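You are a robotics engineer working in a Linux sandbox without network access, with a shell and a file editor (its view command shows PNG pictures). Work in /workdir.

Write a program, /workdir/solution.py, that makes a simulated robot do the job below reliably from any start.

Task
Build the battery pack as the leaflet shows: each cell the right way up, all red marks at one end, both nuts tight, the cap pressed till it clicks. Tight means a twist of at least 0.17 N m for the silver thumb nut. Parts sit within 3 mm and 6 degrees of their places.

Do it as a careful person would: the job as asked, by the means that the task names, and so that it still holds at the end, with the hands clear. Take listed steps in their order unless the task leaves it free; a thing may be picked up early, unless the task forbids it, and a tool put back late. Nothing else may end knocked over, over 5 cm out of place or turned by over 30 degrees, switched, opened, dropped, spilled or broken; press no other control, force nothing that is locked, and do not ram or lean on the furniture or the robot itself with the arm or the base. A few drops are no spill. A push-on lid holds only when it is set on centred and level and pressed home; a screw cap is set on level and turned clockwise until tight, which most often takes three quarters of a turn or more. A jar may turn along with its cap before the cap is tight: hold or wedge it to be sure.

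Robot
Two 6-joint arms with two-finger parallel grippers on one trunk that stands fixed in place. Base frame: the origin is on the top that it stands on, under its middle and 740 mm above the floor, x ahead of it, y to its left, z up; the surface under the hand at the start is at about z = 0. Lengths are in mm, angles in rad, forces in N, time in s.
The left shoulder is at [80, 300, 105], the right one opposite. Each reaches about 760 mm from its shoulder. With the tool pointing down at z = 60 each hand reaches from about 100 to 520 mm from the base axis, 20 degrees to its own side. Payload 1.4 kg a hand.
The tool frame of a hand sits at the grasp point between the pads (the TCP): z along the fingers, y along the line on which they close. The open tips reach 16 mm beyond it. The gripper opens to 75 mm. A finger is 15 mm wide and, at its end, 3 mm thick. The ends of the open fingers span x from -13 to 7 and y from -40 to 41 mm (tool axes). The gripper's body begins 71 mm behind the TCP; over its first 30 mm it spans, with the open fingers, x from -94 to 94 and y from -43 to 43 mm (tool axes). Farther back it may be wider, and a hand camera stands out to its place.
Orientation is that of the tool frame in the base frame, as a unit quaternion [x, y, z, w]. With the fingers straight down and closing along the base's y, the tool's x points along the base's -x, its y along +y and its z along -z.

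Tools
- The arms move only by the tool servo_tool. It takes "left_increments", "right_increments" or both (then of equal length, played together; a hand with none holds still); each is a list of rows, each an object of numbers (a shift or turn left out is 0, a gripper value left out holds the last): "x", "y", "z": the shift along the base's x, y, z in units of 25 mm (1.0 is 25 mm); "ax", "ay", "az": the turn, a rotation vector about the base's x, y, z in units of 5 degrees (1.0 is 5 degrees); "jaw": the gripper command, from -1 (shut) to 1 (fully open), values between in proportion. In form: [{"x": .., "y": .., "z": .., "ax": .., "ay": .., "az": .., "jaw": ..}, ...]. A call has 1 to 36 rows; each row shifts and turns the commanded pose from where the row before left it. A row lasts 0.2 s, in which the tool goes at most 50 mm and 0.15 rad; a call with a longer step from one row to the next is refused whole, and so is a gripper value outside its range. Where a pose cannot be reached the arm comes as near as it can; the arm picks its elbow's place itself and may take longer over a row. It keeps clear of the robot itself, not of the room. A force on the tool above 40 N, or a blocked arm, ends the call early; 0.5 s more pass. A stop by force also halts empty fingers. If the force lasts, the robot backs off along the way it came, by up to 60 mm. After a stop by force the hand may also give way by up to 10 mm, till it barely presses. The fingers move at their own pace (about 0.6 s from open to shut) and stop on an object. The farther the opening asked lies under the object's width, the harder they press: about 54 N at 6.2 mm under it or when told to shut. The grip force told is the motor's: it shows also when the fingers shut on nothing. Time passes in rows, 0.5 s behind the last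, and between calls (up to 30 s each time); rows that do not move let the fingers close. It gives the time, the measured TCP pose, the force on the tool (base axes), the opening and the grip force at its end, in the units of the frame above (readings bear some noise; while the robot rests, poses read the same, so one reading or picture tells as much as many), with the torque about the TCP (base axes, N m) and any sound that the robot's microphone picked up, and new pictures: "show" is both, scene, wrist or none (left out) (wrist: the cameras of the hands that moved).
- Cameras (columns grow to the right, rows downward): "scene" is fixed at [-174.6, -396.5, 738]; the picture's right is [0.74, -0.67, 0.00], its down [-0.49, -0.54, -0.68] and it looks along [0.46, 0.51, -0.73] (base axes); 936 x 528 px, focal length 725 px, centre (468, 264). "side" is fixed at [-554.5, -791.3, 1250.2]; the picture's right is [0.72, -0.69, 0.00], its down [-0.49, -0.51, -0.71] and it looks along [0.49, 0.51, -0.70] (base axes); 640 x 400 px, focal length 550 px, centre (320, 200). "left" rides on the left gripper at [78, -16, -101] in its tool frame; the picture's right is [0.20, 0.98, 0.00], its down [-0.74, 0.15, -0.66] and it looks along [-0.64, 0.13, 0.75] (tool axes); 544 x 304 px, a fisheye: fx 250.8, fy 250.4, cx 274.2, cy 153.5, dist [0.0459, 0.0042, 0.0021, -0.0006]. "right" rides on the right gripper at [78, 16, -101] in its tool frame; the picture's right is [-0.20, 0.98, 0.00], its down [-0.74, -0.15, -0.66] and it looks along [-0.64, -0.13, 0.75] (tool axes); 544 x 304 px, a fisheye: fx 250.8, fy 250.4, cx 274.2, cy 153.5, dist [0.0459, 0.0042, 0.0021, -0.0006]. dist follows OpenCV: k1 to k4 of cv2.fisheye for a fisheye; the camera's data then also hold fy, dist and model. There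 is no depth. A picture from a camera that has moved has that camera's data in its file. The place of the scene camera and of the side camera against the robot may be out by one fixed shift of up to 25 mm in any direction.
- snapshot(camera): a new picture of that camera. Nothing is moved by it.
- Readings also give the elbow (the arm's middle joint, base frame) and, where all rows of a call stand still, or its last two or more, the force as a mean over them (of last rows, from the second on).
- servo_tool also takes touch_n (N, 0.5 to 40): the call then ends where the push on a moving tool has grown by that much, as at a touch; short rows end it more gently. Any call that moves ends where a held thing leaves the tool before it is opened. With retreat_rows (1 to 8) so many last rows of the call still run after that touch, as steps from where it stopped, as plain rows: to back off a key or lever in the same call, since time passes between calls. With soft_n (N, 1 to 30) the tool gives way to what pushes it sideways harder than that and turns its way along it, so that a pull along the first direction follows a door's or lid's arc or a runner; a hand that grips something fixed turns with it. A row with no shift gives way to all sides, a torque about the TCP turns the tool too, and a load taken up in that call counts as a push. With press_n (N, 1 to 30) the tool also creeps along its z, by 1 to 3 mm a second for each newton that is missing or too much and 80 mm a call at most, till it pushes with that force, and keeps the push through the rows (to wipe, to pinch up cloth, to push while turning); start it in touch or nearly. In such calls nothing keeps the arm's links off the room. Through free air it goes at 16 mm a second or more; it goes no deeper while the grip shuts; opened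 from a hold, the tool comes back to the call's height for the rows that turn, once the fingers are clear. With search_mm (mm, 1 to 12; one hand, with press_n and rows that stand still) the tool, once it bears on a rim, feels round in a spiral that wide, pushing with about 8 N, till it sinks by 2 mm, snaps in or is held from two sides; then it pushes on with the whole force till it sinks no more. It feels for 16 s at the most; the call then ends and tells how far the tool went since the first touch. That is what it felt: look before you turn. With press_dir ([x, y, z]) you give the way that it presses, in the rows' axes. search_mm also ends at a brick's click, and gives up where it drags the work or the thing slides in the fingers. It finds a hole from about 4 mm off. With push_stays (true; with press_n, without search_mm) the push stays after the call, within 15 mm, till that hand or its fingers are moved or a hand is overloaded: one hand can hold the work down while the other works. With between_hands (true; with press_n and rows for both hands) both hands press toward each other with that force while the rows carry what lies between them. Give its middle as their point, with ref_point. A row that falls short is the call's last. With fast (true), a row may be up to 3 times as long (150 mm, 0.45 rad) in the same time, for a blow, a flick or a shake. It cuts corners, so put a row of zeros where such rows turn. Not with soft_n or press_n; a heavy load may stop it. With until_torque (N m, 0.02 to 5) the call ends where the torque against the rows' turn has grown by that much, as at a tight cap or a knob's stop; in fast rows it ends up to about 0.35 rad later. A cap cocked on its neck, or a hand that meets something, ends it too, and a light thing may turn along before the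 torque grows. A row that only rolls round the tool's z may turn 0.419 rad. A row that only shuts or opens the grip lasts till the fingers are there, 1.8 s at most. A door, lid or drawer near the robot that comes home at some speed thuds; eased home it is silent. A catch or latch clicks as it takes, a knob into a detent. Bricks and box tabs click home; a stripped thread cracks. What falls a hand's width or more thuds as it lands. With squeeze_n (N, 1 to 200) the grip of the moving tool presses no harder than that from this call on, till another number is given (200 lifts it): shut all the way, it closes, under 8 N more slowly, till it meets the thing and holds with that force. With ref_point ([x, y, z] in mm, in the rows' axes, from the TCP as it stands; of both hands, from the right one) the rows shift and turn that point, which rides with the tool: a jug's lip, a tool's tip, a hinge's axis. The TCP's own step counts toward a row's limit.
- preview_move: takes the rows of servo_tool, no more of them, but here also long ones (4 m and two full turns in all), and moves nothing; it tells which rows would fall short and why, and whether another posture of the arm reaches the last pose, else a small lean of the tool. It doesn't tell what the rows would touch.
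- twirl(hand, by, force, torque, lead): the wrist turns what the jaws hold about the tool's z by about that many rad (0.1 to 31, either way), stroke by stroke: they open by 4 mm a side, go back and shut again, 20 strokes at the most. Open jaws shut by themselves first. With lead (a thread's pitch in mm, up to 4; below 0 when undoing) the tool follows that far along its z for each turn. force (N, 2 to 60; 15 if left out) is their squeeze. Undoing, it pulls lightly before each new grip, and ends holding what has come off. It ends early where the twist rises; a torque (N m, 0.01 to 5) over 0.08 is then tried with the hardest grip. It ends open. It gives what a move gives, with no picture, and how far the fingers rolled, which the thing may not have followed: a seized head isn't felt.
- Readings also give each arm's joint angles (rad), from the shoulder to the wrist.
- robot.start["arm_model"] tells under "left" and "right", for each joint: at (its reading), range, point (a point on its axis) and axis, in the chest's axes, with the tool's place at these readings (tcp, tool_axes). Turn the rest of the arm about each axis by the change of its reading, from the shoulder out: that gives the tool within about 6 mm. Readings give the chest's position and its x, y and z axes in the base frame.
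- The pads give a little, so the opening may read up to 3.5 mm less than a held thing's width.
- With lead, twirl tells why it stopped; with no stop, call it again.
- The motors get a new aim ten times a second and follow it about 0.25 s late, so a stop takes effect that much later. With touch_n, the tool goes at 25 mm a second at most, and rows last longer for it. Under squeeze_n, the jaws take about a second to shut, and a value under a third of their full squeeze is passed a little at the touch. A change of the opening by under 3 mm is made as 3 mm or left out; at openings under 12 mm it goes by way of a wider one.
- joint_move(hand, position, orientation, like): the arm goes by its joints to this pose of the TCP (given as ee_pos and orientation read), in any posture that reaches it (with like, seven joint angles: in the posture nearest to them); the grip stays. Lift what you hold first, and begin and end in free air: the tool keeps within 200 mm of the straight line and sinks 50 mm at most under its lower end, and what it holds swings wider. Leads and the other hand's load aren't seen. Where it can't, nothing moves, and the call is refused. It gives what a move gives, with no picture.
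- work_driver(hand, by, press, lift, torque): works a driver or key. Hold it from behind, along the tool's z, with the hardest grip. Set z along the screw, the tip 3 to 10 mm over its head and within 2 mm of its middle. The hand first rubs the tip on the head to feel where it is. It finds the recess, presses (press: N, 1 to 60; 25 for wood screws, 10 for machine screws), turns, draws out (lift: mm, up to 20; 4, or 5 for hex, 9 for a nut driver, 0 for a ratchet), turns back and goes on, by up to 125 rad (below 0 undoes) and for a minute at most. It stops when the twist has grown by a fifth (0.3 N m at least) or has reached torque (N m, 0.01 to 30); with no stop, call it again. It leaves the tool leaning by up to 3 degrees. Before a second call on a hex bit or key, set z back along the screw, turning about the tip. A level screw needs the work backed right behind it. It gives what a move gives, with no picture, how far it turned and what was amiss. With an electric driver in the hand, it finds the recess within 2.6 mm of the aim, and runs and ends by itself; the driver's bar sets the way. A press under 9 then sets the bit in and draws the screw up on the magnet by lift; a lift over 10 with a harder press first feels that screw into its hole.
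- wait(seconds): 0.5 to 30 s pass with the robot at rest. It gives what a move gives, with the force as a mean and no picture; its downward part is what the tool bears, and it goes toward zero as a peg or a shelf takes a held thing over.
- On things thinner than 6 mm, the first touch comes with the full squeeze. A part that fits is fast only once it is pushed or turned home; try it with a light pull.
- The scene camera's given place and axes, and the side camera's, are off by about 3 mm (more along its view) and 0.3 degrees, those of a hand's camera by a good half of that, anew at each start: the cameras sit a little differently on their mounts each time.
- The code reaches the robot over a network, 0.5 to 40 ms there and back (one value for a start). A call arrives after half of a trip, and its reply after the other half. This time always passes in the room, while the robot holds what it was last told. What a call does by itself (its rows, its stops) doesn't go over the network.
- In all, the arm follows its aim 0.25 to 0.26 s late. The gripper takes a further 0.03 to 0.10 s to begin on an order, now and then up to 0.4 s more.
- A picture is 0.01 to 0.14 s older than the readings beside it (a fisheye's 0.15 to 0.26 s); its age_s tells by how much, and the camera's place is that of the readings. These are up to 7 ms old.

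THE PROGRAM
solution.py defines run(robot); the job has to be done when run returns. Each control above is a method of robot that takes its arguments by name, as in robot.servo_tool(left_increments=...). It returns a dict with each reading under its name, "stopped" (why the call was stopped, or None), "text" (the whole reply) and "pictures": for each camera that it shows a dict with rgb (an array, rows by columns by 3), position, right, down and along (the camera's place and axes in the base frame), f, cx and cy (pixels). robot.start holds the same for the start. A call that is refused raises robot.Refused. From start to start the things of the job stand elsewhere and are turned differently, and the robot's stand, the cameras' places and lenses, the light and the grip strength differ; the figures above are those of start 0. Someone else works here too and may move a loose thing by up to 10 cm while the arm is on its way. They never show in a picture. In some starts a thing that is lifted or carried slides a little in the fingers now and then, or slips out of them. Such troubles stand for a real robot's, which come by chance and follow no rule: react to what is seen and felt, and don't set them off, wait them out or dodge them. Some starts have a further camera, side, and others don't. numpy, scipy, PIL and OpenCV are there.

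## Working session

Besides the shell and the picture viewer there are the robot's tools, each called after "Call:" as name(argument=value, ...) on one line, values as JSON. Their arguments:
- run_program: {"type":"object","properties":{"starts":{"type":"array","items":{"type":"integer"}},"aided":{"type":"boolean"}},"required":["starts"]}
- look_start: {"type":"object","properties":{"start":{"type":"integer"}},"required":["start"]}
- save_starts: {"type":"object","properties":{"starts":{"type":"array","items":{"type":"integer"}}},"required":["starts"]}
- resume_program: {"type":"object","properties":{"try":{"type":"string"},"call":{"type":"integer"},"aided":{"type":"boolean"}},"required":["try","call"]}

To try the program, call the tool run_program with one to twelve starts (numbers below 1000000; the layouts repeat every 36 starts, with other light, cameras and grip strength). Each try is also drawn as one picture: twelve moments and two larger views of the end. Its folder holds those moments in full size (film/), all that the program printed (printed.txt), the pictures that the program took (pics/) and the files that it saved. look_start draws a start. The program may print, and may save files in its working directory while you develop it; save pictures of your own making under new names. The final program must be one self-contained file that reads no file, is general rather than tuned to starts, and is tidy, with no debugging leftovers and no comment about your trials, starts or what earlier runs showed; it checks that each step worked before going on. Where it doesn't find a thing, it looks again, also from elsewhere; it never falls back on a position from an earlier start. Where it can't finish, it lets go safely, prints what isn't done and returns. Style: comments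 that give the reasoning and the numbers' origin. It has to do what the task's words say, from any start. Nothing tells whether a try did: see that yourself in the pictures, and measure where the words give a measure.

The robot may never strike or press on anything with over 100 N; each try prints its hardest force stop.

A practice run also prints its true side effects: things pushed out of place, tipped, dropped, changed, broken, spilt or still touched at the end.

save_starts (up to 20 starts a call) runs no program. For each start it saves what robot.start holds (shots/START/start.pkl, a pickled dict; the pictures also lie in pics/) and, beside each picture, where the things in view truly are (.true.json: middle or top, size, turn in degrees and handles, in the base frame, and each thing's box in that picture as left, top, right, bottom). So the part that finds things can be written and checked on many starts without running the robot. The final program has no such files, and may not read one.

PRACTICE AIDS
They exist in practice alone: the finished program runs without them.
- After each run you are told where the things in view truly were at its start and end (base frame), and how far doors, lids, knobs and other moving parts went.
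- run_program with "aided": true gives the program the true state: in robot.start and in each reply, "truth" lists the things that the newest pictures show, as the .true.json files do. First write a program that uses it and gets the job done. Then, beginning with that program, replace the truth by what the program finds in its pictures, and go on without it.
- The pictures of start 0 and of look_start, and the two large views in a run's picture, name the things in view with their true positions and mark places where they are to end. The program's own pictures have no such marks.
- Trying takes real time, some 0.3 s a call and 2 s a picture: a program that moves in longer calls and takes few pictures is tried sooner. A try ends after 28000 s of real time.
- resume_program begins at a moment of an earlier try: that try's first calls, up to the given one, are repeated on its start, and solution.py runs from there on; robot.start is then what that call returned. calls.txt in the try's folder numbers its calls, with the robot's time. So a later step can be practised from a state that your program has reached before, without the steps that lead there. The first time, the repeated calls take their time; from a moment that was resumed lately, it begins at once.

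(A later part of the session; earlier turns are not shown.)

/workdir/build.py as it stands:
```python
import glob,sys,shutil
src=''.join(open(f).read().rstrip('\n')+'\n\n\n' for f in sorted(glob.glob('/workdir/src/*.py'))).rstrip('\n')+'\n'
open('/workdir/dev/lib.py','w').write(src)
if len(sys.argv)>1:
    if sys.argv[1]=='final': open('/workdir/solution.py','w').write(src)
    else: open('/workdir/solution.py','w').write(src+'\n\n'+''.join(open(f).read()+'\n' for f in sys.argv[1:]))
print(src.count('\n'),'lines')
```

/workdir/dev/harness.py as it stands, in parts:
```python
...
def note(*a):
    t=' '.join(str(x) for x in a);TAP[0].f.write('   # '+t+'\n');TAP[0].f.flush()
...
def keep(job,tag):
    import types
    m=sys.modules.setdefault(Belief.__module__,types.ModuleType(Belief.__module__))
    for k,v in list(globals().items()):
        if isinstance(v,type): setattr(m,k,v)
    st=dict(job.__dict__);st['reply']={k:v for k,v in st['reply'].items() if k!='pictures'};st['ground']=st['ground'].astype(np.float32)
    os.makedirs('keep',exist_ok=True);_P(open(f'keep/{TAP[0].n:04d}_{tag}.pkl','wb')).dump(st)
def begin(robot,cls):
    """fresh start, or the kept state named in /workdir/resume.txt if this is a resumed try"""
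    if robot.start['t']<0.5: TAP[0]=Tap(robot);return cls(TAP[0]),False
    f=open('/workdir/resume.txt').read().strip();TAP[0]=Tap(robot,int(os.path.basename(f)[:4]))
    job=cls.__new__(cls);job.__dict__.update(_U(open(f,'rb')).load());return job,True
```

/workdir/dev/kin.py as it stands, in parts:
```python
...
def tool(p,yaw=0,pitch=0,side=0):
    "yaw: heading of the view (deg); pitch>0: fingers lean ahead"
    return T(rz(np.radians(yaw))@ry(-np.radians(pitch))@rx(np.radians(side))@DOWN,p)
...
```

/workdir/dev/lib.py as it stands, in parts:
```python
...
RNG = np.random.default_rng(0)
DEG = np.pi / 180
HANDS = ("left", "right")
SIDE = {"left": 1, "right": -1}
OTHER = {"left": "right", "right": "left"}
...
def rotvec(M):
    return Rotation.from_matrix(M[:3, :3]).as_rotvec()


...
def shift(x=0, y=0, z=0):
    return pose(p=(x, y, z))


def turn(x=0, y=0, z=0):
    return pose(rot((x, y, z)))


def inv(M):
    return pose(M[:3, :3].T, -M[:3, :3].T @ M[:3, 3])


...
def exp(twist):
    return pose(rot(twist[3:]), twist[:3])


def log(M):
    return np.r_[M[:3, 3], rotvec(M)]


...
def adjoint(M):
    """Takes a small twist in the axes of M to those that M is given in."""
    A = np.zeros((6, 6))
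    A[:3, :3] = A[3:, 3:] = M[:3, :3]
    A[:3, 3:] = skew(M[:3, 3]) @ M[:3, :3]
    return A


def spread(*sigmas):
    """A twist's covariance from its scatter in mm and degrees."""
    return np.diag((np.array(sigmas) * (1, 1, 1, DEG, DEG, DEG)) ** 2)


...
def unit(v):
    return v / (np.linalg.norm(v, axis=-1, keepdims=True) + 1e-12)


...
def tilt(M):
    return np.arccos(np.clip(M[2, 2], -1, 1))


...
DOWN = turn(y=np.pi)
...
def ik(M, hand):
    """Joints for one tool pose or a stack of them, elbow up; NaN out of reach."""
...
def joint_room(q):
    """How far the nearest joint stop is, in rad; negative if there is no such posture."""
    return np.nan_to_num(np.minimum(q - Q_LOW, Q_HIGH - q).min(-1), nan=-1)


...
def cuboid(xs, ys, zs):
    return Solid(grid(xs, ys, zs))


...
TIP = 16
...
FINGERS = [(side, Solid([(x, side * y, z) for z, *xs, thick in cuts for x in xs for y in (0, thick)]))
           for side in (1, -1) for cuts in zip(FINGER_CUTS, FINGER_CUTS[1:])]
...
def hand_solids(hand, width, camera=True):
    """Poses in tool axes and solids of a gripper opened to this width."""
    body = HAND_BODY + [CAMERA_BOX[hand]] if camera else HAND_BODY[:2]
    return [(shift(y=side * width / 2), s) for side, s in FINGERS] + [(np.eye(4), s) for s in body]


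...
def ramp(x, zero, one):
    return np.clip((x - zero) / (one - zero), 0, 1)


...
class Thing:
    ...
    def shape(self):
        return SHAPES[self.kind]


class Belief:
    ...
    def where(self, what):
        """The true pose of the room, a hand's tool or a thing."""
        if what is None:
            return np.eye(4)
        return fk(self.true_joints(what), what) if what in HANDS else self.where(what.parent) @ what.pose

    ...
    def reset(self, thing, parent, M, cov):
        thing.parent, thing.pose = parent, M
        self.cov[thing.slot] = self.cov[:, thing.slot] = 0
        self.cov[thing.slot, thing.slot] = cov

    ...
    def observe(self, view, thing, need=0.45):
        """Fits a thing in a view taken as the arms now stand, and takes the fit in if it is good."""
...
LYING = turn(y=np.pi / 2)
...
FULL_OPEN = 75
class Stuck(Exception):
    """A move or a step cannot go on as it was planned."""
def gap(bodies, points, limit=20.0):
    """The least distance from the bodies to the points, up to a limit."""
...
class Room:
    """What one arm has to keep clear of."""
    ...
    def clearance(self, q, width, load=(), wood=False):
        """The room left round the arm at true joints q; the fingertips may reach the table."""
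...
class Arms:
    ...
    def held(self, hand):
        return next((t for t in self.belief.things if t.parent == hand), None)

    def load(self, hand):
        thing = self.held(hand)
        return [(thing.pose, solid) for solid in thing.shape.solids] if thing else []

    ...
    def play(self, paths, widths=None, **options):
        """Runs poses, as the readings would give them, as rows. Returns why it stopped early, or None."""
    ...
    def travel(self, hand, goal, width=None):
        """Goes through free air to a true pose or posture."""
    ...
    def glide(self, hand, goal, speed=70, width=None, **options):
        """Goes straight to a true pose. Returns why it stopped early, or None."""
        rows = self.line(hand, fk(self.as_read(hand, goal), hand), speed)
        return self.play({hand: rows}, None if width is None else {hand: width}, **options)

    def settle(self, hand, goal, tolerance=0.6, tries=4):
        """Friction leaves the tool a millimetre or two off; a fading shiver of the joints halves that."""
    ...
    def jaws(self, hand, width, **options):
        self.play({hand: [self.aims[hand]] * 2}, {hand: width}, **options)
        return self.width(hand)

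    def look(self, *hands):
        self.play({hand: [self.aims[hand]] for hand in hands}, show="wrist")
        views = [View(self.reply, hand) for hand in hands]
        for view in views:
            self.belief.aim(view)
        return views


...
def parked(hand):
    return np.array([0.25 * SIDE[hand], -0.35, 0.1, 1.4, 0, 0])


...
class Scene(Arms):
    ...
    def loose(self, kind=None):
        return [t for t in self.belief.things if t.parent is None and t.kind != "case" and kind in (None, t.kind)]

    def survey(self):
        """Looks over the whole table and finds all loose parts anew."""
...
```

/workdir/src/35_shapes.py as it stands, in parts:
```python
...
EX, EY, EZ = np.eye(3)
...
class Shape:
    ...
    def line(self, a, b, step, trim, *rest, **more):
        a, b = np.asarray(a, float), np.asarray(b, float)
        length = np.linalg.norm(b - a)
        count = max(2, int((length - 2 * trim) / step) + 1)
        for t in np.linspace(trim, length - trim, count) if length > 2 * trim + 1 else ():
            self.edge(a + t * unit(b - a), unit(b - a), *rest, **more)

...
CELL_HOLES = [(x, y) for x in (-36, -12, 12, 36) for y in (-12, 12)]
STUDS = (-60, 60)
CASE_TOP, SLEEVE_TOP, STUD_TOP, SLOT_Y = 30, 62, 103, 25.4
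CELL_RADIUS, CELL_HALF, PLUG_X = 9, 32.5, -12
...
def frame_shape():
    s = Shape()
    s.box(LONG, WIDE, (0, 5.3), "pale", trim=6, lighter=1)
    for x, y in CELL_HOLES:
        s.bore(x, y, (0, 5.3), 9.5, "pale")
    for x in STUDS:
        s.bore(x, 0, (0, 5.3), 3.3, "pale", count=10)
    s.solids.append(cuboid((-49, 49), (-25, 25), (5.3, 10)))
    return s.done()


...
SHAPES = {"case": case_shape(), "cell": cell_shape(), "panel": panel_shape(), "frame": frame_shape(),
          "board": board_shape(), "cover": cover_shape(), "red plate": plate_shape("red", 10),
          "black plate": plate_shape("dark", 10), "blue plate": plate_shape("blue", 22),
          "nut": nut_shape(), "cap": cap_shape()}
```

```bash
cd /workdir
python3 - <<'E'
p='src/35_shapes.py';s=open(p).read()
s=s.replace("    s.solids.append(cuboid((-49, 49), (-25, 25), (5.3, 10)))\n","")
open(p,'w').write(s)
E
cat > src/80_plan.py <<'E'
# ---------------------------------------------------------------- planning

class Grip:
    """A way to hold a part: the tool's pose in the part's axes and the width between the pads."""

    def __init__(self, tool, width, spare, cost):
        self.tool, self.width, self.cost = tool, width, cost
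        self.open = min(width + 2 * spare, FULL_OPEN)


PITCHES = (-12, 0, 8, 16, 24, 32, 42)       # degrees; above 0 the fingers lean away from the camera
ROUND = range(0, 360, 15)
ACROSS, ALONG = (0, 180), (90, 270)


def grips(z, width, headings, offsets=(0,), pitches=PITCHES, spare=7, base=np.eye(4), cost=0.0):
    """Grips from above whose fingertips, 15 mm wide, end at height z."""
    return [Grip(base @ shift(x, 0, z + 7 * abs(np.sin(p * DEG))) @ turn(z=h * DEG) @ turn(y=-p * DEG) @ DOWN
                 @ shift(x=1.5, z=-TIP), width, spare, cost + (p / 30) ** 2 + (x / 40) ** 2)
            for x in offsets for h in headings for p in pitches]


SLAB_OFFSETS = (0, 14, -14, 28, -28, 42, -42)
GRIPS = {
    "case": grips(12, 58, ACROSS, SLAB_OFFSETS, spare=9),
    "panel": grips(30, 2, ACROSS, (0, 14, -14, 26, -26), spare=9),
    "cell": grips(CELL_HALF - 14, 18, ROUND),
    "frame": grips(-1, 58, ACROSS, SLAB_OFFSETS, spare=9),
    "board": grips(-2, 58, ACROSS, SLAB_OFFSETS, spare=9),
    "cover": grips(1, 58, ACROSS, SLAB_OFFSETS, spare=9),
    "red plate": grips(4, 33.4, ACROSS) + grips(4, 15, ALONG),
    "black plate": grips(4, 33.4, ACROSS) + grips(4, 15, ALONG),
    "blue plate": grips(4, 33.4, ACROSS) + grips(4, 39, ALONG),
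    "nut": grips(1, 24, ROUND, pitches=(0,)),
    "cap": grips(3.5, 12.6, ACROSS) + grips(3.5, 21, ALONG, cost=0.5),
}
FLIP = turn(x=np.pi)


def likenesses(kind):
    """The turns about its z after which a part is the same."""
    return [turn(z=a * DEG) for a in {"cell": ROUND, "nut": ROUND, "case": (0,), "board": (0,), "cover": (0,)}
            .get(kind, ACROSS)]


class Place:
    """Where a part belongs in the case. Heights are those of its underside, over the table."""

    def __init__(self, kind, x, y, seat, entry, above, flipped=False, release=None):
        self.kind, self.x, self.y, self.flipped = kind, x, y, flipped
        self.seat, self.entry, self.above = seat, entry, above
        self.release = seat if release is None else release

    def pose(self, z):
        M = shift(self.x, self.y, z + (CELL_HALF if self.kind == "cell" else 0))
        return M @ FLIP if self.flipped else M


def leaflet():
    """The leaflet's steps 2 to 10, in order. Rows of cells count from the case's red end."""
    return ([Place("panel", 0, y, 12, CASE_TOP, 66) for y in (SLOT_Y, -SLOT_Y)]
            + [Place("cell", x, y, 4, CASE_TOP, 74, flipped=x in (-12, 36), release=21) for x, y in CELL_HOLES]
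            + [Place("frame", 0, 0, SLEEVE_TOP, STUD_TOP, 110)]
            + [Place(kind, x, 0, 69, 72, 90) for kind, x in (("red plate", -36), ("blue plate", 0), ("black plate", 36))]
            + [Place("board", 0, 0, 81, STUD_TOP, 110), Place("cover", 0, 0, 84.5, STUD_TOP, 110)]
            + [Place("nut", x, 0, 93.5, STUD_TOP, 110) for x in STUDS]
            + [Place("cap", PLUG_X, 0, 93.5, 102, 110)])


def strain(poses, hand):
    """A cost for tool poses near the joints' stops; infinite beyond them."""
    room = joint_room(ik(poses, hand))
    return np.where(room > 0.05, 2 * ramp(room, 0.25, 0.05) ** 2, np.inf)


def backed(tool, by):
    """A tool pose drawn back upward, but in the plane of its fingers."""
    y = tool[..., :3, 1]
    out = tool.copy()
    out[..., :3, 3] += by * unit(EZ - y[..., 2:] * y)
    return out


class Planner:
    """Rates poses of one hand that handles one thing."""

    def __init__(self, arms, hand, thing):
        self.hand, self.thing, self.known = hand, thing, {}
        self.room = Room(arms, hand, [thing])

    def crowding(self, poses, width, wood=True):
        """A cost for too little room round the hand; infinite where it would hit something."""
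        key = (np.round(poses, 1).tobytes(), width)
        if key not in self.known:
            postures = [ik(M, self.hand) for M in poses]
            hard = min(self.room.clearance(q, width) for q in postures)
            soft = self.room.clearance(postures[0], width, wood=True) if wood and hard > -0.5 else 9
            self.known[key] = 3 * ramp(hard, 7, 0) ** 2 + 2 * ramp(soft, 3, -3) if hard > -0.5 else np.inf
        return self.known[key]

    def fits(self, grip):
        """Whether the part itself leaves room for the hand's body."""
        return gap([(grip.tool @ M, s) for M, s in hand_solids(self.hand, grip.width)[len(FINGERS):]],
                   self.thing.shape.skin) > 4

    def put_down(self, grip, ways, bound=np.inf):
        """The cheapest of some ways, each a stack of the part's poses from its place up: cost, number."""
        poses = ways @ grip.tool
        costs, best = strain(poses, self.hand).max(1), (bound, None)
        for i in np.argsort(costs):
            if costs[i] >= best[0]:
                break
            best = min(best, (costs[i] + self.crowding(poses[i], grip.width + 6, False), i), key=lambda b: b[0])
        return best

    def carry(self, choices, source, ways=None, bound=np.inf):
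        """The cheapest grip with which the part can be taken and put down: cost, grip."""
        tools = source @ np.array([grip.tool for grip in choices])
        picks = np.stack([backed(tools, by) for by in (0, 15, LIFT)], 1)
        first = strain(picks, self.hand).max(1) + [grip.cost for grip in choices]
        least = first.copy()
        for i in np.nonzero(np.isfinite(first))[0] if ways is not None else ():
            least[i] += strain(ways @ choices[i].tool, self.hand).max(1).min()
        best = bound, None
        for i in np.argsort(least):
            if least[i] >= best[0]:
                break
            if self.fits(choices[i]):
                cost = first[i] + self.crowding(picks[i], choices[i].open)
                if ways is not None and cost < best[0]:
                    more, way = self.put_down(choices[i], ways, best[0] - cost)
                    cost += np.inf if way is None else more
                best = min(best, (cost, choices[i]), key=lambda b: b[0])
        return best


LIFT = 42       # clear of racks and stands, and far enough off to see a part whole
E
cat > src/85_handle.py <<'E'
# ---------------------------------------------------------------- handling

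class Lost(Stuck):
    """A part is not where it was believed to be."""


class Handler(Scene):
    """Takes parts and sets them into the case."""

    @property
    def case(self):
        return next(t for t in self.belief.things if t.kind == "case")

    def ways(self, place):
        """The ways in, as poses of the part: where it is let go, where it enters, and above."""
        case = self.belief.where(self.case)
        heights = (place.release, (place.release + place.above) / 2, place.above)
        return np.array([[case @ place.pose(z) @ S for z in heights] for S in likenesses(place.kind)])

    def park(self, hand):
        if np.abs(self.belief.joints[hand] - parked(hand)).max() > 0.1:
            self.travel(hand, parked(hand))

    def see(self, hand, *things):
        view, = self.look(hand)
        return [self.belief.observe(view, thing).good for thing in things]

    def take(self, hand, thing, grip):
        belief = self.belief

        def goal(by):
            return backed(belief.where(thing) @ grip.tool, by)

        self.travel(hand, goal(LIFT), grip.open)
        if not self.see(hand, thing)[0]:
            raise Lost(f"the {thing.kind} is not where it was")
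        self.glide(hand, goal(20))
        self.see(hand, thing)
        self.settle(hand, goal(20), 1.0)
        self.glide(hand, goal(0), 40)
        note('grip miss', np.round(log(inv(goal(0)) @ belief.where(hand))[:3], 1))
        self.shut(hand, thing, grip)
        self.glide(hand, backed(belief.where(hand), LIFT), 60)
        self.see(hand, thing)

    def shut(self, hand, thing, grip):
        belief = self.belief
        # The pads centre and align the part; along them it stays where it was.
        off = log(inv(belief.where(hand)) @ belief.where(thing) @ grip.tool) * (1, 0, 1, 0, 1, 0)
        width = self.jaws(hand, 0)
        note('width', width, 'of', grip.width)
        if not grip.width - 4.5 < width < grip.width + 2.5:
            raise Stuck(f"the fingers missed the {thing.kind}")
        back = adjoint(grip.tool @ shift(z=TIP - 4))
        belief.reset(thing, hand, exp(off) @ inv(grip.tool), back @ spread(1.2, 0.3, 1.2, 1.5, 2.5, 1.5) @ back.T)

    def miss(self, hand, goal):
        """How far the held part is from a pose in the case, in the case's axes."""
        now = inv(self.belief.where(self.case)) @ self.belief.where(self.held(hand))
        return np.r_[(now - goal)[:3, 3], rotvec(now @ inv(goal))]

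    def insert(self, hand, place):
        belief, thing = self.belief, self.held(hand)
        grip = Grip(inv(thing.pose), self.width(hand), 0, 0)
        _, way = Planner(self, hand, thing).put_down(grip, self.ways(place))
        if way is None:
            raise Stuck(f"the {thing.kind} cannot be brought to its place in this grip")
        S = likenesses(place.kind)[way]

        def goal(z):
            return belief.where(self.case) @ place.pose(z) @ S @ inv(thing.pose)

        def report(tag, z):
            m = self.miss(hand, place.pose(z) @ S)
            note(tag, np.round(m[:3], 1), np.round(m[3:] / DEG, 1))

        self.travel(hand, goal(place.above))
        self.see(hand, self.case, thing)
        report('above', place.above)
        self.settle(hand, goal(place.above), 1.0)
        hover = place.entry + 3
        self.glide(hand, goal(hover), 40)
        for _ in range(3):
            self.see(hand, self.case, thing)
            report('hover', hover)
            if np.linalg.norm(self.miss(hand, place.pose(hover) @ S)[:2]) < 0.35:
                break
            self.settle(hand, goal(hover), 0.3)
            report('settled', hover)
        keep(self, 'hover')
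        for z in (place.entry - 4, place.release):
            step = goal(z)[:3, 3] - belief.where(hand)[:3, 3]
            self.play({hand: self.line(hand, shift(z=step[2]) @ self.aims[hand], 20)})
            report('down', z)
        self.see(hand, self.case, thing)
        self.jaws(hand, grip.width + 8)
        belief.reset(thing, self.case, place.pose(place.seat) @ S, spread(0.5, 0.5, 3, 1, 1, 1))
        self.glide(hand, backed(belief.where(hand), 30))
        self.see(hand, self.case, thing)
        report_ = log(inv(place.pose(place.seat) @ S) @ thing.pose)
        note('seated', np.round(report_[:3], 1), np.round(report_[3:] / DEG, 1))
E
cat > dev/x3.py <<'E'
def fetch(job,place):
    b=job.belief;best=(np.inf,)
    for th in job.loose(place.kind):
        if tilt(b.where(th))>.8: continue
        for hand in HANDS:
            c,g=Planner(job,hand,th).carry(GRIPS[th.kind],b.where(th),job.ways(place),best[0])
            if g: best=(c,hand,th,g)
    if len(best)==1: print('no plan',place.kind);return
    c,hand,th,g=best;note('plan',place.kind,hand,round(c,2),'pitch',round(np.arccos(-g.tool[2,2])/DEG),g.tool[:3,3].round())
    job.park(OTHER[hand]);job.take(hand,th,g);keep(job,'held');job.insert(hand,place);keep(job,'done')
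def run(robot):
    job,res=begin(robot,Handler)
    if not res: job.survey();keep(job,'survey')
    for place in leaflet()[:4]:
        t=time.time()
        try: fetch(job,place)
        except Stuck as e: print(place.kind,e);break
        print(place.kind,round(time.time()-t))
E
python3 build.py dev/harness.py dev/x3.py
```

```text
1666 lines
```

Call:
resume_program(try="009_start1", call=23)

```text
start 1: the program ran to its end; ended at 214 s after 111 calls; force stops 0; side effects: none; picture: runs/011_start1/film.png
truly, at the start (base frame, mm): cell case middle [349.0, 21.0, 51.0], turned -170.0 degrees; teal cell middle [226.0, 343.0, 33.0], turned -61.0 degrees; teal cell middle [335.0, 249.0, 39.0], turned -79.0 degrees; teal cell middle [244.0, 260.0, 15.0], turned -97.0 degrees; teal cell middle [239.0, 216.0, 15.0], turned -97.0 degrees; teal cell middle [344.0, 205.0, 39.0], turned -79.0 degrees; teal cell middle [353.0, 161.0, 39.0], turned -79.0 degrees; teal cell middle [232.0, 169.0, 15.0], turned -97.0 degrees; teal cell middle [227.0, 126.0, 15.0], turned -97.0 degrees; yellow side panel middle [434.0, 235.0, 31.0], turned -102.0 degrees; yellow side panel middle [473.0, 227.0, 31.0], turned -102.0 degrees; white cell frame middle [221.0, -210.0, 16.0], turned -47.0 degrees; red contact plate middle [346.0, -87.0, 6.0], turned 131.0 degrees; blue bridge plate middle [124.0, 6.0, 6.0], turned -178.0 degrees; black contact plate middle [480.0, -4.0, 6.0], turned 71.0 degrees; green balance board middle [350.0, -221.0, 18.0], turned -77.0 degrees
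truly, at the end (base frame, mm): cell case middle [349.0, 21.0, 51.0], turned -170.0 degrees; teal cell middle [226.0, 343.0, 33.0], turned -61.0 degrees; teal cell middle [382.0, 39.0, 37.0], turned -98.0 degrees; teal cell middle [244.0, 260.0, 15.0], turned -97.0 degrees; teal cell middle [239.0, 216.0, 15.0], turned -97.0 degrees; teal cell middle [387.0, 15.0, 37.0], turned 52.0 degrees; teal cell middle [353.0, 161.0, 39.0], turned -79.0 degrees; teal cell middle [232.0, 169.0, 15.0], turned -97.0 degrees; teal cell middle [227.0, 126.0, 15.0], turned -97.0 degrees; yellow side panel middle [352.0, -4.0, 37.0], turned -170.0 degrees; yellow side panel middle [344.0, 46.0, 37.0], turned -170.0 degrees; white cell frame middle [221.0, -210.0, 16.0], turned -47.0 degrees; red contact plate middle [346.0, -87.0, 6.0], turned 131.0 degrees; blue bridge plate middle [124.0, 6.0, 6.0], turned -178.0 degrees; black contact plate middle [480.0, -4.0, 6.0], turned 71.0 degrees; green balance board middle [350.0, -221.0, 18.0], turned -77.0 degrees
panel 25
panel 36
cell 38
cell 38
```

```bash
cd /workdir; cat > dev/tr.sh <<'E'
#!/bin/bash
# tr.sh RUN [from [to]] : comments and unusual calls of a trace
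awk -v a=${2:-0} -v b=${3:-99999} '/^[0-9]/{n=$1} n>=a&&n<=b' /workdir/runs/$1/trace.txt | awk '/^[0-9]/{n=$1; if($0~/w[0-9.]+ +[a-zA-Z|]/ && $0!~/w[0-9.]+ r\[[^a-z]*F[^a-z]*w[0-9.]+ *$/)print; next}{sub(/^ +# /,"");print n" "$0}' | sed 's/, /,/g' | cut -c1-${W:-170}
E
chmod +x dev/tr.sh; dev/tr.sh 011_start1
```

```text
 plan panel left 0.29 pitch 16 [-6.  0. 47.]
25 fit0 l panel q0.78 n40 ok d[0.2,2.3,0.8] [1.4,0.2,-0.6] sd[3.6,3.5,4.3]
27 fit1 l panel q0.73 n39 ok d[0.1,0.1,0.3] [0.2,0.3,0.1] sd[2.9,1.3,3.4]
30 grip miss [ 0.4  0.3 -1. ]
31 width 1.3 of 2
33 fit2 l panel q0.60 n35 ok d[0.2,0.5,1.2] [-0.4,1.4,-0.6] sd[2.3,1.2,1.6]
35 fit3 l case q0.86 n172 ok d[-1.9,-1.9,-0.7] [-0.3,-0.1,-0.1] sd[1.8,1.7,1.8]
35 fit4 l panel q0.48 n35 ok d[0.2,0.0,0.1] [0.0,-0.1,0.1] sd[1.7,0.5,1.3]
35 above [1.3 1.3 0.8] [0.5 0.1 0.4]
38 fit5 l case q0.80 n173 ok d[-0.4,-0.9,0.0] [-0.1,-0.2,0.0] sd[0.9,1.1,0.9]
38 fit6 l panel q0.58 n35 ok d[0.5,0.2,0.2] [0.2,-0.4,0.1] sd[1.6,0.5,1.3]
38 hover [ 0.1  0.  -1.3] [-0.5  0.4  0.1]
39 down [-0.2  0.3  0.7] [-0.4  0.4  0.1]
40 down [0.5 0.1 1.6] [-0.3  0.5  0.1]
41 fit7 l case q0.82 n161 ok d[0.3,0.0,0.0] [-0.0,-0.1,-0.0] sd[0.7,0.8,0.7]
41 fit8 l panel q0.78 n16 ok d[0.0,-0.0,0.0] [0.0,0.0,0.1] sd[1.4,0.4,1.2]
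44 fit9 l case q0.84 n176 ok d[0.3,-0.1,-0.1] [-0.1,-0.1,-0.1] sd[0.8,1.0,0.7]
44 fit10 l panel q0.93 n21 ok d[-0.0,-0.1,-1.2] [0.4,-0.1,-0.1] sd[0.6,0.5,3.0]
44 seated [-0.  -0.1 -1.1] [ 0.4 -0.1 -0.1]
44 plan panel left 0.37 pitch 8 [-18.   0.  47.]
46 fit11 l panel q0.77 n33 ok d[-0.7,0.6,-0.6] [2.1,-0.8,-0.1] sd[3.3,3.3,4.1]
48 fit12 l panel q0.75 n38 ok d[-1.1,0.5,0.6] [0.2,0.1,-0.0] sd[3.0,1.2,4.0]
52 grip miss [-0.7 -0.3 -2.7]
53 width 1.3 of 2
55 fit13 l panel q0.58 n28 ok d[-0.1,-0.3,0.4] [-0.6,1.3,-0.0] sd[2.1,1.1,1.6]
57 fit14 l case q0.92 n165 ok d[0.5,-0.2,-0.5] [-0.1,-0.1,-0.1] sd[1.3,1.3,1.2]
57 fit15 l panel q0.74 n28 ok d[0.4,0.1,0.4] [0.0,-0.1,0.2] sd[1.8,0.5,1.5]
57 above [-1.9 -0.1 -0.1] [-0.  -0.1  0.5]
60 fit16 l case q0.89 n149 ok d[-0.3,-0.5,-0.2] [0.0,0.0,0.0] sd[0.9,1.0,0.9]
60 fit17 l panel q0.82 n28 ok d[0.4,0.1,0.3] [0.1,-0.3,0.1] sd[1.6,0.4,1.4]
60 hover [-1.2  0.6  3.5] [0.  0.7 0. ]
64 settled [0.  0.9 0.1] [ 0.1  0.  -0. ]
65 fit18 l case q0.88 n146 ok d[0.0,0.3,0.1] [0.1,0.1,-0.1] sd[0.7,0.6,0.6]
65 fit19 l panel q0.83 n28 ok d[0.4,0.1,0.2] [0.1,-0.3,0.0] sd[1.5,0.4,1.4]
65 hover [-0.4  0.5  0.5] [0.  0.3 0. ]
69 settled [ 0.4 -0.3 -0.4] [ 0.  -0.3 -0.2]
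70 fit20 l case q0.86 n144 ok d[-0.1,-0.1,-0.2] [0.0,-0.0,0.0] sd[0.6,0.6,0.6]
70 fit21 l panel q0.80 n28 ok d[0.3,-0.0,0.1] [0.0,-0.2,-0.0] sd[1.4,0.3,1.4]
70 hover [ 0.1 -0.3 -0.1] [ 0.  -0.1 -0.2]
71 down [-0.8  1.3  2.5] [ 0.3  0.1 -0.3]
72 down [ 0.4 -0.5  0.3] [-0.   0.  -0.2]
73 fit22 l case q0.77 n139 ok d[0.2,-0.3,-0.4] [-0.1,-0.0,-0.0] sd[0.7,0.8,0.7]
73 fit23 l panel q0.99 n13 BAD d[-0.0,-0.0,0.0] [0.0,0.1,0.0] sd[1.3,0.3,1.4]
76 fit24 l case q0.85 n136 ok d[-0.6,-0.2,0.3] [0.1,0.1,0.0] sd[0.8,0.9,0.8]
76 fit25 l panel q1.00 n17 ok d[-0.0,0.1,0.4] [-0.0,0.1,-0.3] sd[0.6,0.5,3.0]
76 seated [-0.   0.1  0.4] [-0.   0.1 -0.2]
76 plan cell left 0.43 pitch 16 [-6.  0. 35.]
78 fit26 l cell q0.58 n61 ok d[0.8,-0.3,4.9] [-1.3,-0.6,-0.0] sd[3.4,3.2,4.2]
80 fit27 l cell q0.61 n61 ok d[-0.1,0.3,0.4] [-0.1,-0.1,0.0] sd[1.8,0.8,1.6]
81 grip miss [-1.5 -0.3 -1.6]
82 width 16.9 of 18
84 fit28 l cell q0.87 n52 ok d[0.2,-0.1,1.0] [0.3,0.8,-0.1] sd[1.7,0.8,1.4]
86 fit29 l case q0.86 n91 ok d[0.4,0.1,-0.1] [-0.0,-0.1,-0.0] sd[1.5,1.5,1.1]
86 fit30 l cell q0.89 n50 ok d[-0.2,0.0,0.2] [0.2,-0.1,-0.0] sd[0.7,0.2,0.7]
86 above [ 0.  -1.5  0. ] [-0.2  0.2  0.3]
89 fit31 l case q0.83 n122 ok d[-0.7,-0.8,-0.0] [-0.1,0.0,0.1] sd[1.0,1.1,1.0]
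89 fit32 l cell q0.73 n42 ok d[-0.1,0.0,0.0] [0.0,-0.0,-0.0] sd[0.6,0.2,0.6]
89 hover [ 1.3 -0.5 -2.8] [-0.4 -0.6 -0.4]
93 settled [-0.4  0.2 -0.6] [ 0.1 -0.1  0.3]
94 fit33 l case q0.85 n115 ok d[0.3,0.2,0.0] [0.0,-0.1,-0.0] sd[0.6,0.6,0.6]
94 fit34 l cell q0.79 n45 ok d[-0.1,0.0,0.1] [0.0,-0.1,-0.0] sd[0.6,0.2,0.6]
94 hover [-0.6  0.  -0.5] [0.1 0.  0.3]
98 settled [-0.8  0.4  0.7] [0.2 0.1 0. ]
99 fit35 l case q0.84 n115 ok d[-0.0,0.1,-0.0] [-0.0,-0.0,-0.0] sd[0.5,0.5,0.6]
99 fit36 l cell q0.73 n46 ok d[-0.1,0.0,0.0] [0.0,-0.0,-0.0] sd[0.5,0.2,0.5]
99 hover [-0.8  0.3  0.8] [0.2 0.2 0. ]
102 settled [-0.2  0.   0.1] [-0.1  0.  -0.1]
103 down [-0.   0.6  1. ] [-0.   0.1 -0.2]
104 down [0.4 1.2 0.9] [-0.   0.2 -0.2]
105 fit37 l case q0.81 n124 ok d[0.2,0.2,0.1] [0.0,-0.1,-0.0] sd[0.8,0.8,0.7]
105 fit38 l cell q0.70 n36 ok d[-0.0,0.0,0.0] [0.0,-0.0,-0.0] sd[0.5,0.2,0.5]
108 fit39 l case q0.80 n119 ok d[-0.1,-0.8,-0.3] [-0.1,-0.1,0.1] sd[0.9,1.0,0.8]
108 fit40 l cell q0.71 n50 ok d[0.1,0.2,0.1] [0.1,0.0,0.0] sd[0.6,0.5,3.0]
108 seated [0.  0.1 0.1] [ 0.1  0.  -0. ]
108 plan cell left 1.37 pitch 12 [ 0.  2. 36.]
110 fit41 l cell q0.77 n33 ok d[0.1,0.6,3.5] [-0.3,-0.1,0.0] sd[3.3,3.2,4.1]
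112 fit42 l cell q0.78 n33 ok d[0.4,-0.6,0.9] [-0.7,-0.1,0.0] sd[1.7,1.8,2.6]
113 grip miss [-0.7 -1.5 -1.8]
114 width 16.8 of 18
116 fit43 l cell q0.64 n29 ok d[0.0,0.2,0.5] [-0.0,0.0,0.0] sd[0.8,1.6,1.4]
119 fit44 l case q0.68 n151 ok d[0.1,-0.7,0.1] [-0.1,-0.0,-0.1] sd[1.4,1.4,1.1]
119 fit45 l cell q0.75 n29 ok d[-0.1,0.1,0.2] [0.5,0.1,-0.0] sd[0.8,1.2,1.1]
119 above [-0.8  0.8  2.5] [ 0.9 -0.4  0.2]
123 fit46 l case q0.59 n124 ok d[-0.8,-0.7,0.0] [-0.1,0.0,0.1] sd[0.9,1.1,0.9]
123 fit47 l cell q0.74 n26 ok d[-0.1,0.0,0.3] [0.3,0.2,0.0] sd[0.6,0.6,1.0]
123 hover [ 0.7  0.1 -2.2] [ 0.  -0.3 -0.1]
127 settled [-0.1  0.1  1.5] [-0.   0.1 -0. ]
128 fit48 l case q0.62 n123 ok d[0.1,-0.1,0.0] [-0.1,-0.0,0.0] sd[0.5,0.7,0.7]
128 fit49 l cell q0.72 n28 ok d[-0.1,-0.0,0.2] [0.2,0.1,0.0] sd[0.5,0.5,1.0]
128 hover [-0.2  0.2  1.7] [ 0.2  0.  -0. ]
129 down [-0.5  0.   1.9] [0.3 0.1 0. ]
130 down [ 0.6  0.4 -0.3] [ 0.2  0.1 -0.1]
131 fit50 l case q0.62 n119 ok d[-0.2,-0.3,-0.1] [-0.1,-0.0,0.0] sd[0.6,0.8,0.7]
131 fit51 l cell q0.75 n24 ok d[0.0,-0.0,0.1] [0.1,-0.0,-0.0] sd[0.4,0.4,0.9]
134 fit52 l case q0.57 n126 ok d[0.0,-0.4,-0.1] [-0.1,-0.0,0.0] sd[0.8,1.0,0.8]
134 fit53 l cell q0.76 n32 ok d[-0.1,-0.0,-1.3] [0.0,-0.2,-0.0] sd[0.6,0.6,3.1]
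134 seated [-0.1 -0.  -1.2] [ 0.  -0.2  0. ]
```

View /workdir/runs/011_start1/film.png

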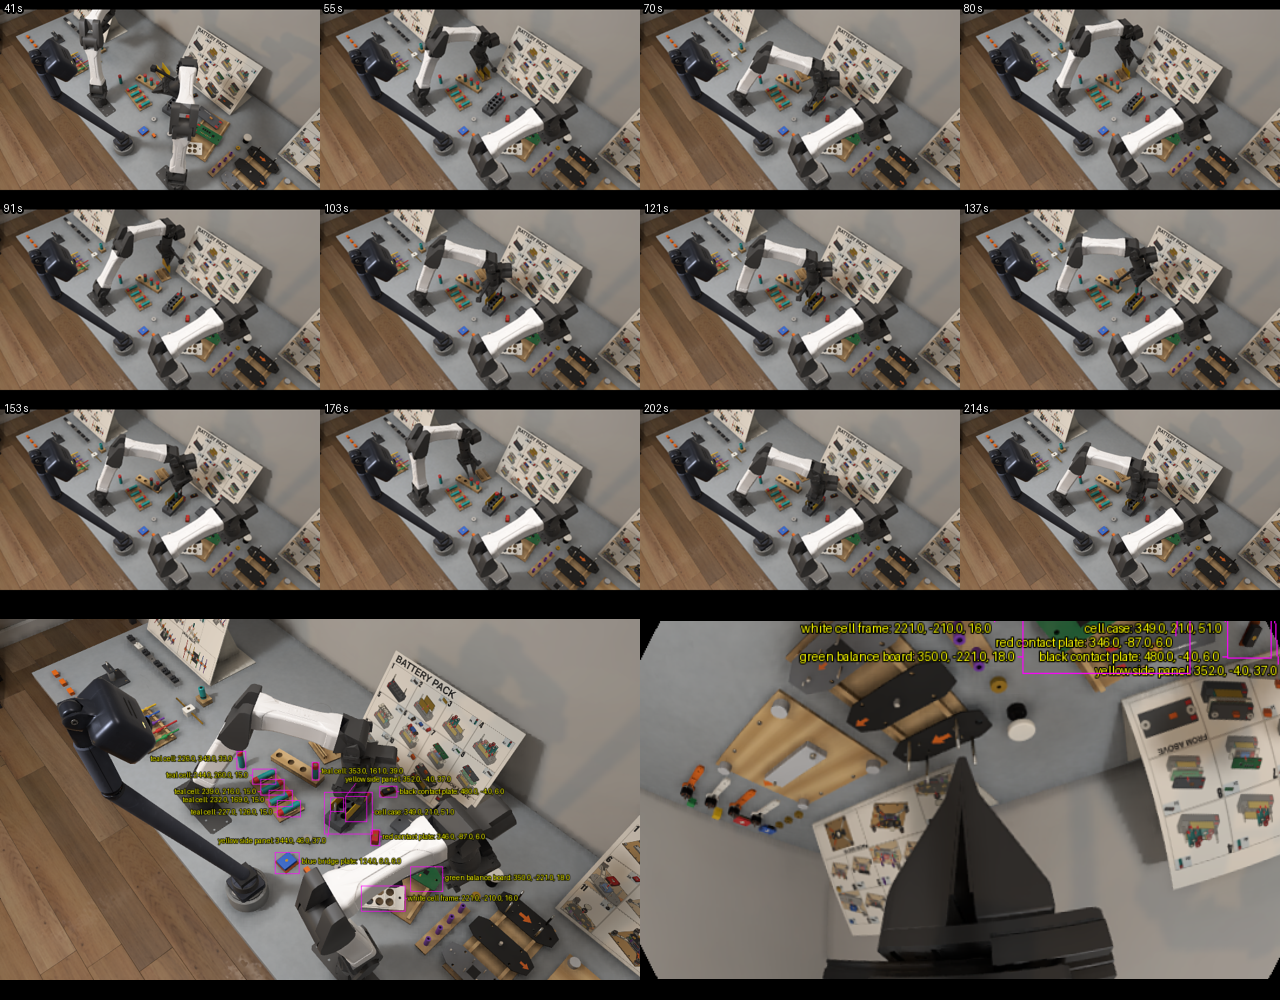

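```bash
cd /workdir; python3 - <<'E'
p='src/80_plan.py';s=open(p).read()
s=s.replace('''FLIP = turn(x=np.pi)
''','''FLIP = turn(x=np.pi)
# A cell held by its red end goes in red end up. A lying one is taken by an end, beside the cradle's rails.
CELL_GRIPS = {False: GRIPS["cell"], True: grips(CELL_HALF - 14, 18, ROUND, base=FLIP)}
LYING_GRIPS = {flipped: grips(-5.5, 18, ACROSS, (27 if flipped else -27,), base=inv(LYING)) for flipped in (False, True)}
''')
s=s.replace('''def backed(tool, by):
    """A tool pose drawn back upward, but in the plane of its fingers."""
    y = tool[..., :3, 1]
    out = tool.copy()
    out[..., :3, 3] += by * unit(EZ - y[..., 2:] * y)
''','''def backed(tool, by, up=EZ):
    """A tool pose drawn back upward, but in the plane of its fingers."""
    y = tool[..., :3, 1]
    out = tool.copy()
    out[..., :3, 3] += by * unit(up - (y @ up)[..., None] * y)
''')
s=s.replace("def carry(self, choices, source, ways=None, bound=np.inf):","def carry(self, choices, source, ways=None, bound=np.inf, up=EZ):")
s=s.replace("picks = np.stack([backed(tools, by) for by","picks = np.stack([backed(tools, by, up) for by")
s=s.replace("Place(\"cell\", x, y, 4, CASE_TOP","Place(\"cell\", x, y, 4.5, CASE_TOP")
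open(p,'w').write(s)
p='src/85_handle.py';s=open(p).read()
s=s.replace('''    def take(self, hand, thing, grip):
        belief = self.belief

        def goal(by):
            return backed(belief.where(thing) @ grip.tool, by)
''','''    def take(self, hand, thing, grip, up=EZ):
        belief, giver = self.belief, thing.parent

        def goal(by):
            return backed(belief.where(thing) @ grip.tool, by, up)
''')
s=s.replace('''        self.glide(hand, backed(belief.where(hand), LIFT), 60)
        self.see(hand, thing)
''','''        if giver:
            self.jaws(giver, 40)
            self.glide(giver, belief.where(giver) @ shift(z=-LIFT))
        else:
            self.glide(hand, backed(belief.where(hand), LIFT), 60)
        self.see(hand, thing)

    def hand_over(self, giver, choices, ways):
        """Holds a cell out between the arms, and the other hand takes it by its free end."""
        belief, cell, taker = self.belief, self.held(giver), OTHER[giver]
        free = -choices[len(PITCHES) // 3].tool[:3, 2].round()
        shows = np.tile(np.eye(4), (6000, 1, 1))
        shows[:, :3, :3] = Rotation.random(len(shows), random_state=RNG).as_matrix()
        shows[:, :3, 3] = RNG.uniform((230, -120, 190), (400, 120, 300), (len(shows), 3))
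        costs = strain(shows @ inv(cell.pose), giver) - SIDE[taker] * (shows[:, 1, :3] @ free)
        tools, room = np.array([grip.tool for grip in choices]), Room(self, giver)
        for i in np.nonzero(costs < -0.3)[0]:
            both = np.maximum(strain(shows[i] @ tools, taker), strain(shows[i] @ shift(*LIFT * free) @ tools, taker))
            costs[i] += np.sort(both)[len(both) // 5] - 10
        for i in np.argsort(costs)[:6]:
            tool = shows[i] @ inv(cell.pose)
            if room.clearance(ik(tool, giver), 40, self.load(giver)) < 12:
                continue
            self.travel(giver, tool)
            self.see(giver, cell)
            M = belief.where(cell)
            cost, grip = Planner(self, taker, cell).carry(choices, M, ways, up=M[:3, :3] @ free)
            note('show', M[:3, 3].round(), (M[:3, :3] @ free).round(1), round(cost, 2))
            if grip:
                self.take(taker, cell, grip, M[:3, :3] @ free)
                self.park(giver)
                return
        raise Stuck("the hands cannot meet")
''')
open(p,'w').write(s)
E
cat > dev/x3.py <<'E'
def fetch(job,place):
    b=job.belief;best=(np.inf,)
    for th in job.loose(place.kind):
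        if (tilt(b.where(th))>.8)!=place.flipped: continue
        for hand in HANDS:
            if place.flipped: c,g=Planner(job,hand,th).carry(LYING_GRIPS[True],b.where(th),None,best[0])
            else: c,g=Planner(job,hand,th).carry(GRIPS[th.kind],b.where(th),job.ways(place),best[0])
            if g: best=(c,hand,th,g)
    if len(best)==1: raise Stuck('no plan')
    c,hand,th,g=best;note('plan',place.kind,hand,round(c,2),'pitch',round(np.arccos(-g.tool[2,2])/DEG),g.tool[:3,3].round())
    job.park(OTHER[hand]);job.take(hand,th,g)
    if place.flipped: job.hand_over(hand,CELL_GRIPS[True],job.ways(place));hand=OTHER[hand]
    keep(job,'held');job.insert(hand,place);keep(job,'done')
def run(robot):
    job,res=begin(robot,Handler)
    if not res: job.survey();keep(job,'survey')
    done=sum(t.parent is job.case for t in job.belief.things)
    for place in leaflet()[done:10]:
        t=time.time()
        try: fetch(job,place)
        except Stuck as e: print(place.kind,e);break
        print(place.kind,round(time.time()-t))
E
python3 build.py dev/harness.py dev/x3.py; ls runs/011_start1/keep; ls /workdir/runs/011_start1/keep/*done* | tail -1 > resume.txt; tail -1 runs/011_start1/calls.txt
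```

```text
1700 lines
0033_held.pkl
0038_hover.pkl
0044_done.pkl
0055_held.pkl
0070_hover.pkl
0076_done.pkl
0084_held.pkl
0102_hover.pkl
0108_done.pkl
0116_held.pkl
0128_hover.pkl
0134_done.pkl
134 213.6 s servo_tool
```

Call:
resume_program(try="011_start1", call=134)

```text
start 1: the program ran to its end; ended at 258 s after 21 calls; force stops 0; side effects: bp cell7 is still touched; picture: runs/012_start1/film.png
truly, at the start (base frame, mm): cell case middle [349.0, 21.0, 51.0], turned -170.0 degrees; teal cell middle [226.0, 343.0, 33.0], turned -61.0 degrees; teal cell middle [335.0, 249.0, 39.0], turned -79.0 degrees; teal cell middle [244.0, 260.0, 15.0], turned -97.0 degrees; teal cell middle [239.0, 216.0, 15.0], turned -97.0 degrees; teal cell middle [344.0, 205.0, 39.0], turned -79.0 degrees; teal cell middle [353.0, 161.0, 39.0], turned -79.0 degrees; teal cell middle [232.0, 169.0, 15.0], turned -97.0 degrees; teal cell middle [227.0, 126.0, 15.0], turned -97.0 degrees; yellow side panel middle [434.0, 235.0, 31.0], turned -102.0 degrees; yellow side panel middle [473.0, 227.0, 31.0], turned -102.0 degrees; white cell frame middle [221.0, -210.0, 16.0], turned -47.0 degrees; red contact plate middle [346.0, -87.0, 6.0], turned 131.0 degrees; blue bridge plate middle [124.0, 6.0, 6.0], turned -178.0 degrees; black contact plate middle [480.0, -4.0, 6.0], turned 71.0 degrees; green balance board middle [350.0, -221.0, 18.0], turned -77.0 degrees
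truly, at the end (base frame, mm): cell case middle [349.0, 21.0, 51.0], turned -170.0 degrees; teal cell middle [226.0, 343.0, 33.0], turned -61.0 degrees; teal cell middle [382.0, 39.0, 37.0], turned -98.0 degrees; teal cell middle [245.0, 260.0, 15.0], turned -97.0 degrees; teal cell middle [239.0, 216.0, 15.0], turned -97.0 degrees; teal cell middle [387.0, 15.0, 37.0], turned 52.0 degrees; teal cell middle [353.0, 161.0, 39.0], turned -79.0 degrees; teal cell middle [232.0, 169.0, 15.0], turned -97.0 degrees; teal cell middle [392.0, 109.0, 287.0], turned -162.0 degrees; yellow side panel middle [352.0, -4.0, 37.0], turned -170.0 degrees; yellow side panel middle [344.0, 46.0, 37.0], turned -170.0 degrees; white cell frame middle [221.0, -210.0, 16.0], turned -47.0 degrees; red contact plate middle [346.0, -87.0, 6.0], turned 131.0 degrees; blue bridge plate middle [124.0, 6.0, 6.0], turned -178.0 degrees; black contact plate middle [480.0, -4.0, 6.0], turned 71.0 degrees; green balance board middle [350.0, -221.0, 18.0], turned -77.0 degrees
cell the cell is not where it was
```

```bash
cd /workdir; dev/tr.sh 012_start1; python3 dev/sf.py 012_start1 k=1.5 w=300 h=250 c=4
```

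```text
 plan cell left 1.89 pitch 90 [-10.  -0.  29.]
136 fit0 l cell q0.90 n74 ok d[-2.2,0.6,1.0] [0.5,-1.1,0.0] sd[3.1,3.2,4.2]
138 fit1 l cell q0.87 n74 ok d[-0.2,-0.2,0.3] [-0.1,-0.3,0.0] sd[1.3,0.7,1.1]
140 grip miss [-1.5 -0.5 -2.1]
141 width 16.9 of 18
143 fit2 l cell q0.98 n34 ok d[-0.3,0.2,-0.4] [0.1,0.5,-0.1] sd[1.8,0.8,1.3]
145 fit3 l cell q0.93 n31 ok d[-0.1,-0.1,0.0] [-0.2,0.0,-0.0] sd[1.0,0.3,0.7]
145 show [387. 107. 216.] [ 0.2 -1.   0.1] inf
147 fit4 l cell q0.92 n31 ok d[-0.0,-0.0,0.0] [-0.1,0.0,-0.0] sd[0.9,0.3,0.6]
147 show [325.  58. 219.] [-0.1 -1.   0.1] inf
149 fit5 l cell q0.80 n34 ok d[0.0,0.0,-0.0] [-0.0,0.0,-0.0] sd[0.8,0.2,0.6]
149 show [358.  28. 221.] [ 0.  -1.   0.2] inf
151 fit6 l cell q0.89 n31 ok d[-0.1,-0.0,0.0] [-0.0,-0.0,-0.0] sd[0.7,0.2,0.5]
151 show [357. -13. 233.] [ 0.1 -1.   0.1] inf
153 fit7 l cell q0.94 n31 ok d[-0.0,0.0,0.0] [-0.0,-0.0,-0.0] sd[0.7,0.2,0.5]
153 show [384. 114. 286.] [ 0.1 -1.   0.2] 1.67
155 fit8 r cell q0.39 n49 BAD d[-0.1,6.7,-0.5] [-0.2,0.1,0.5] sd[2.7,4.3,1.9]
```

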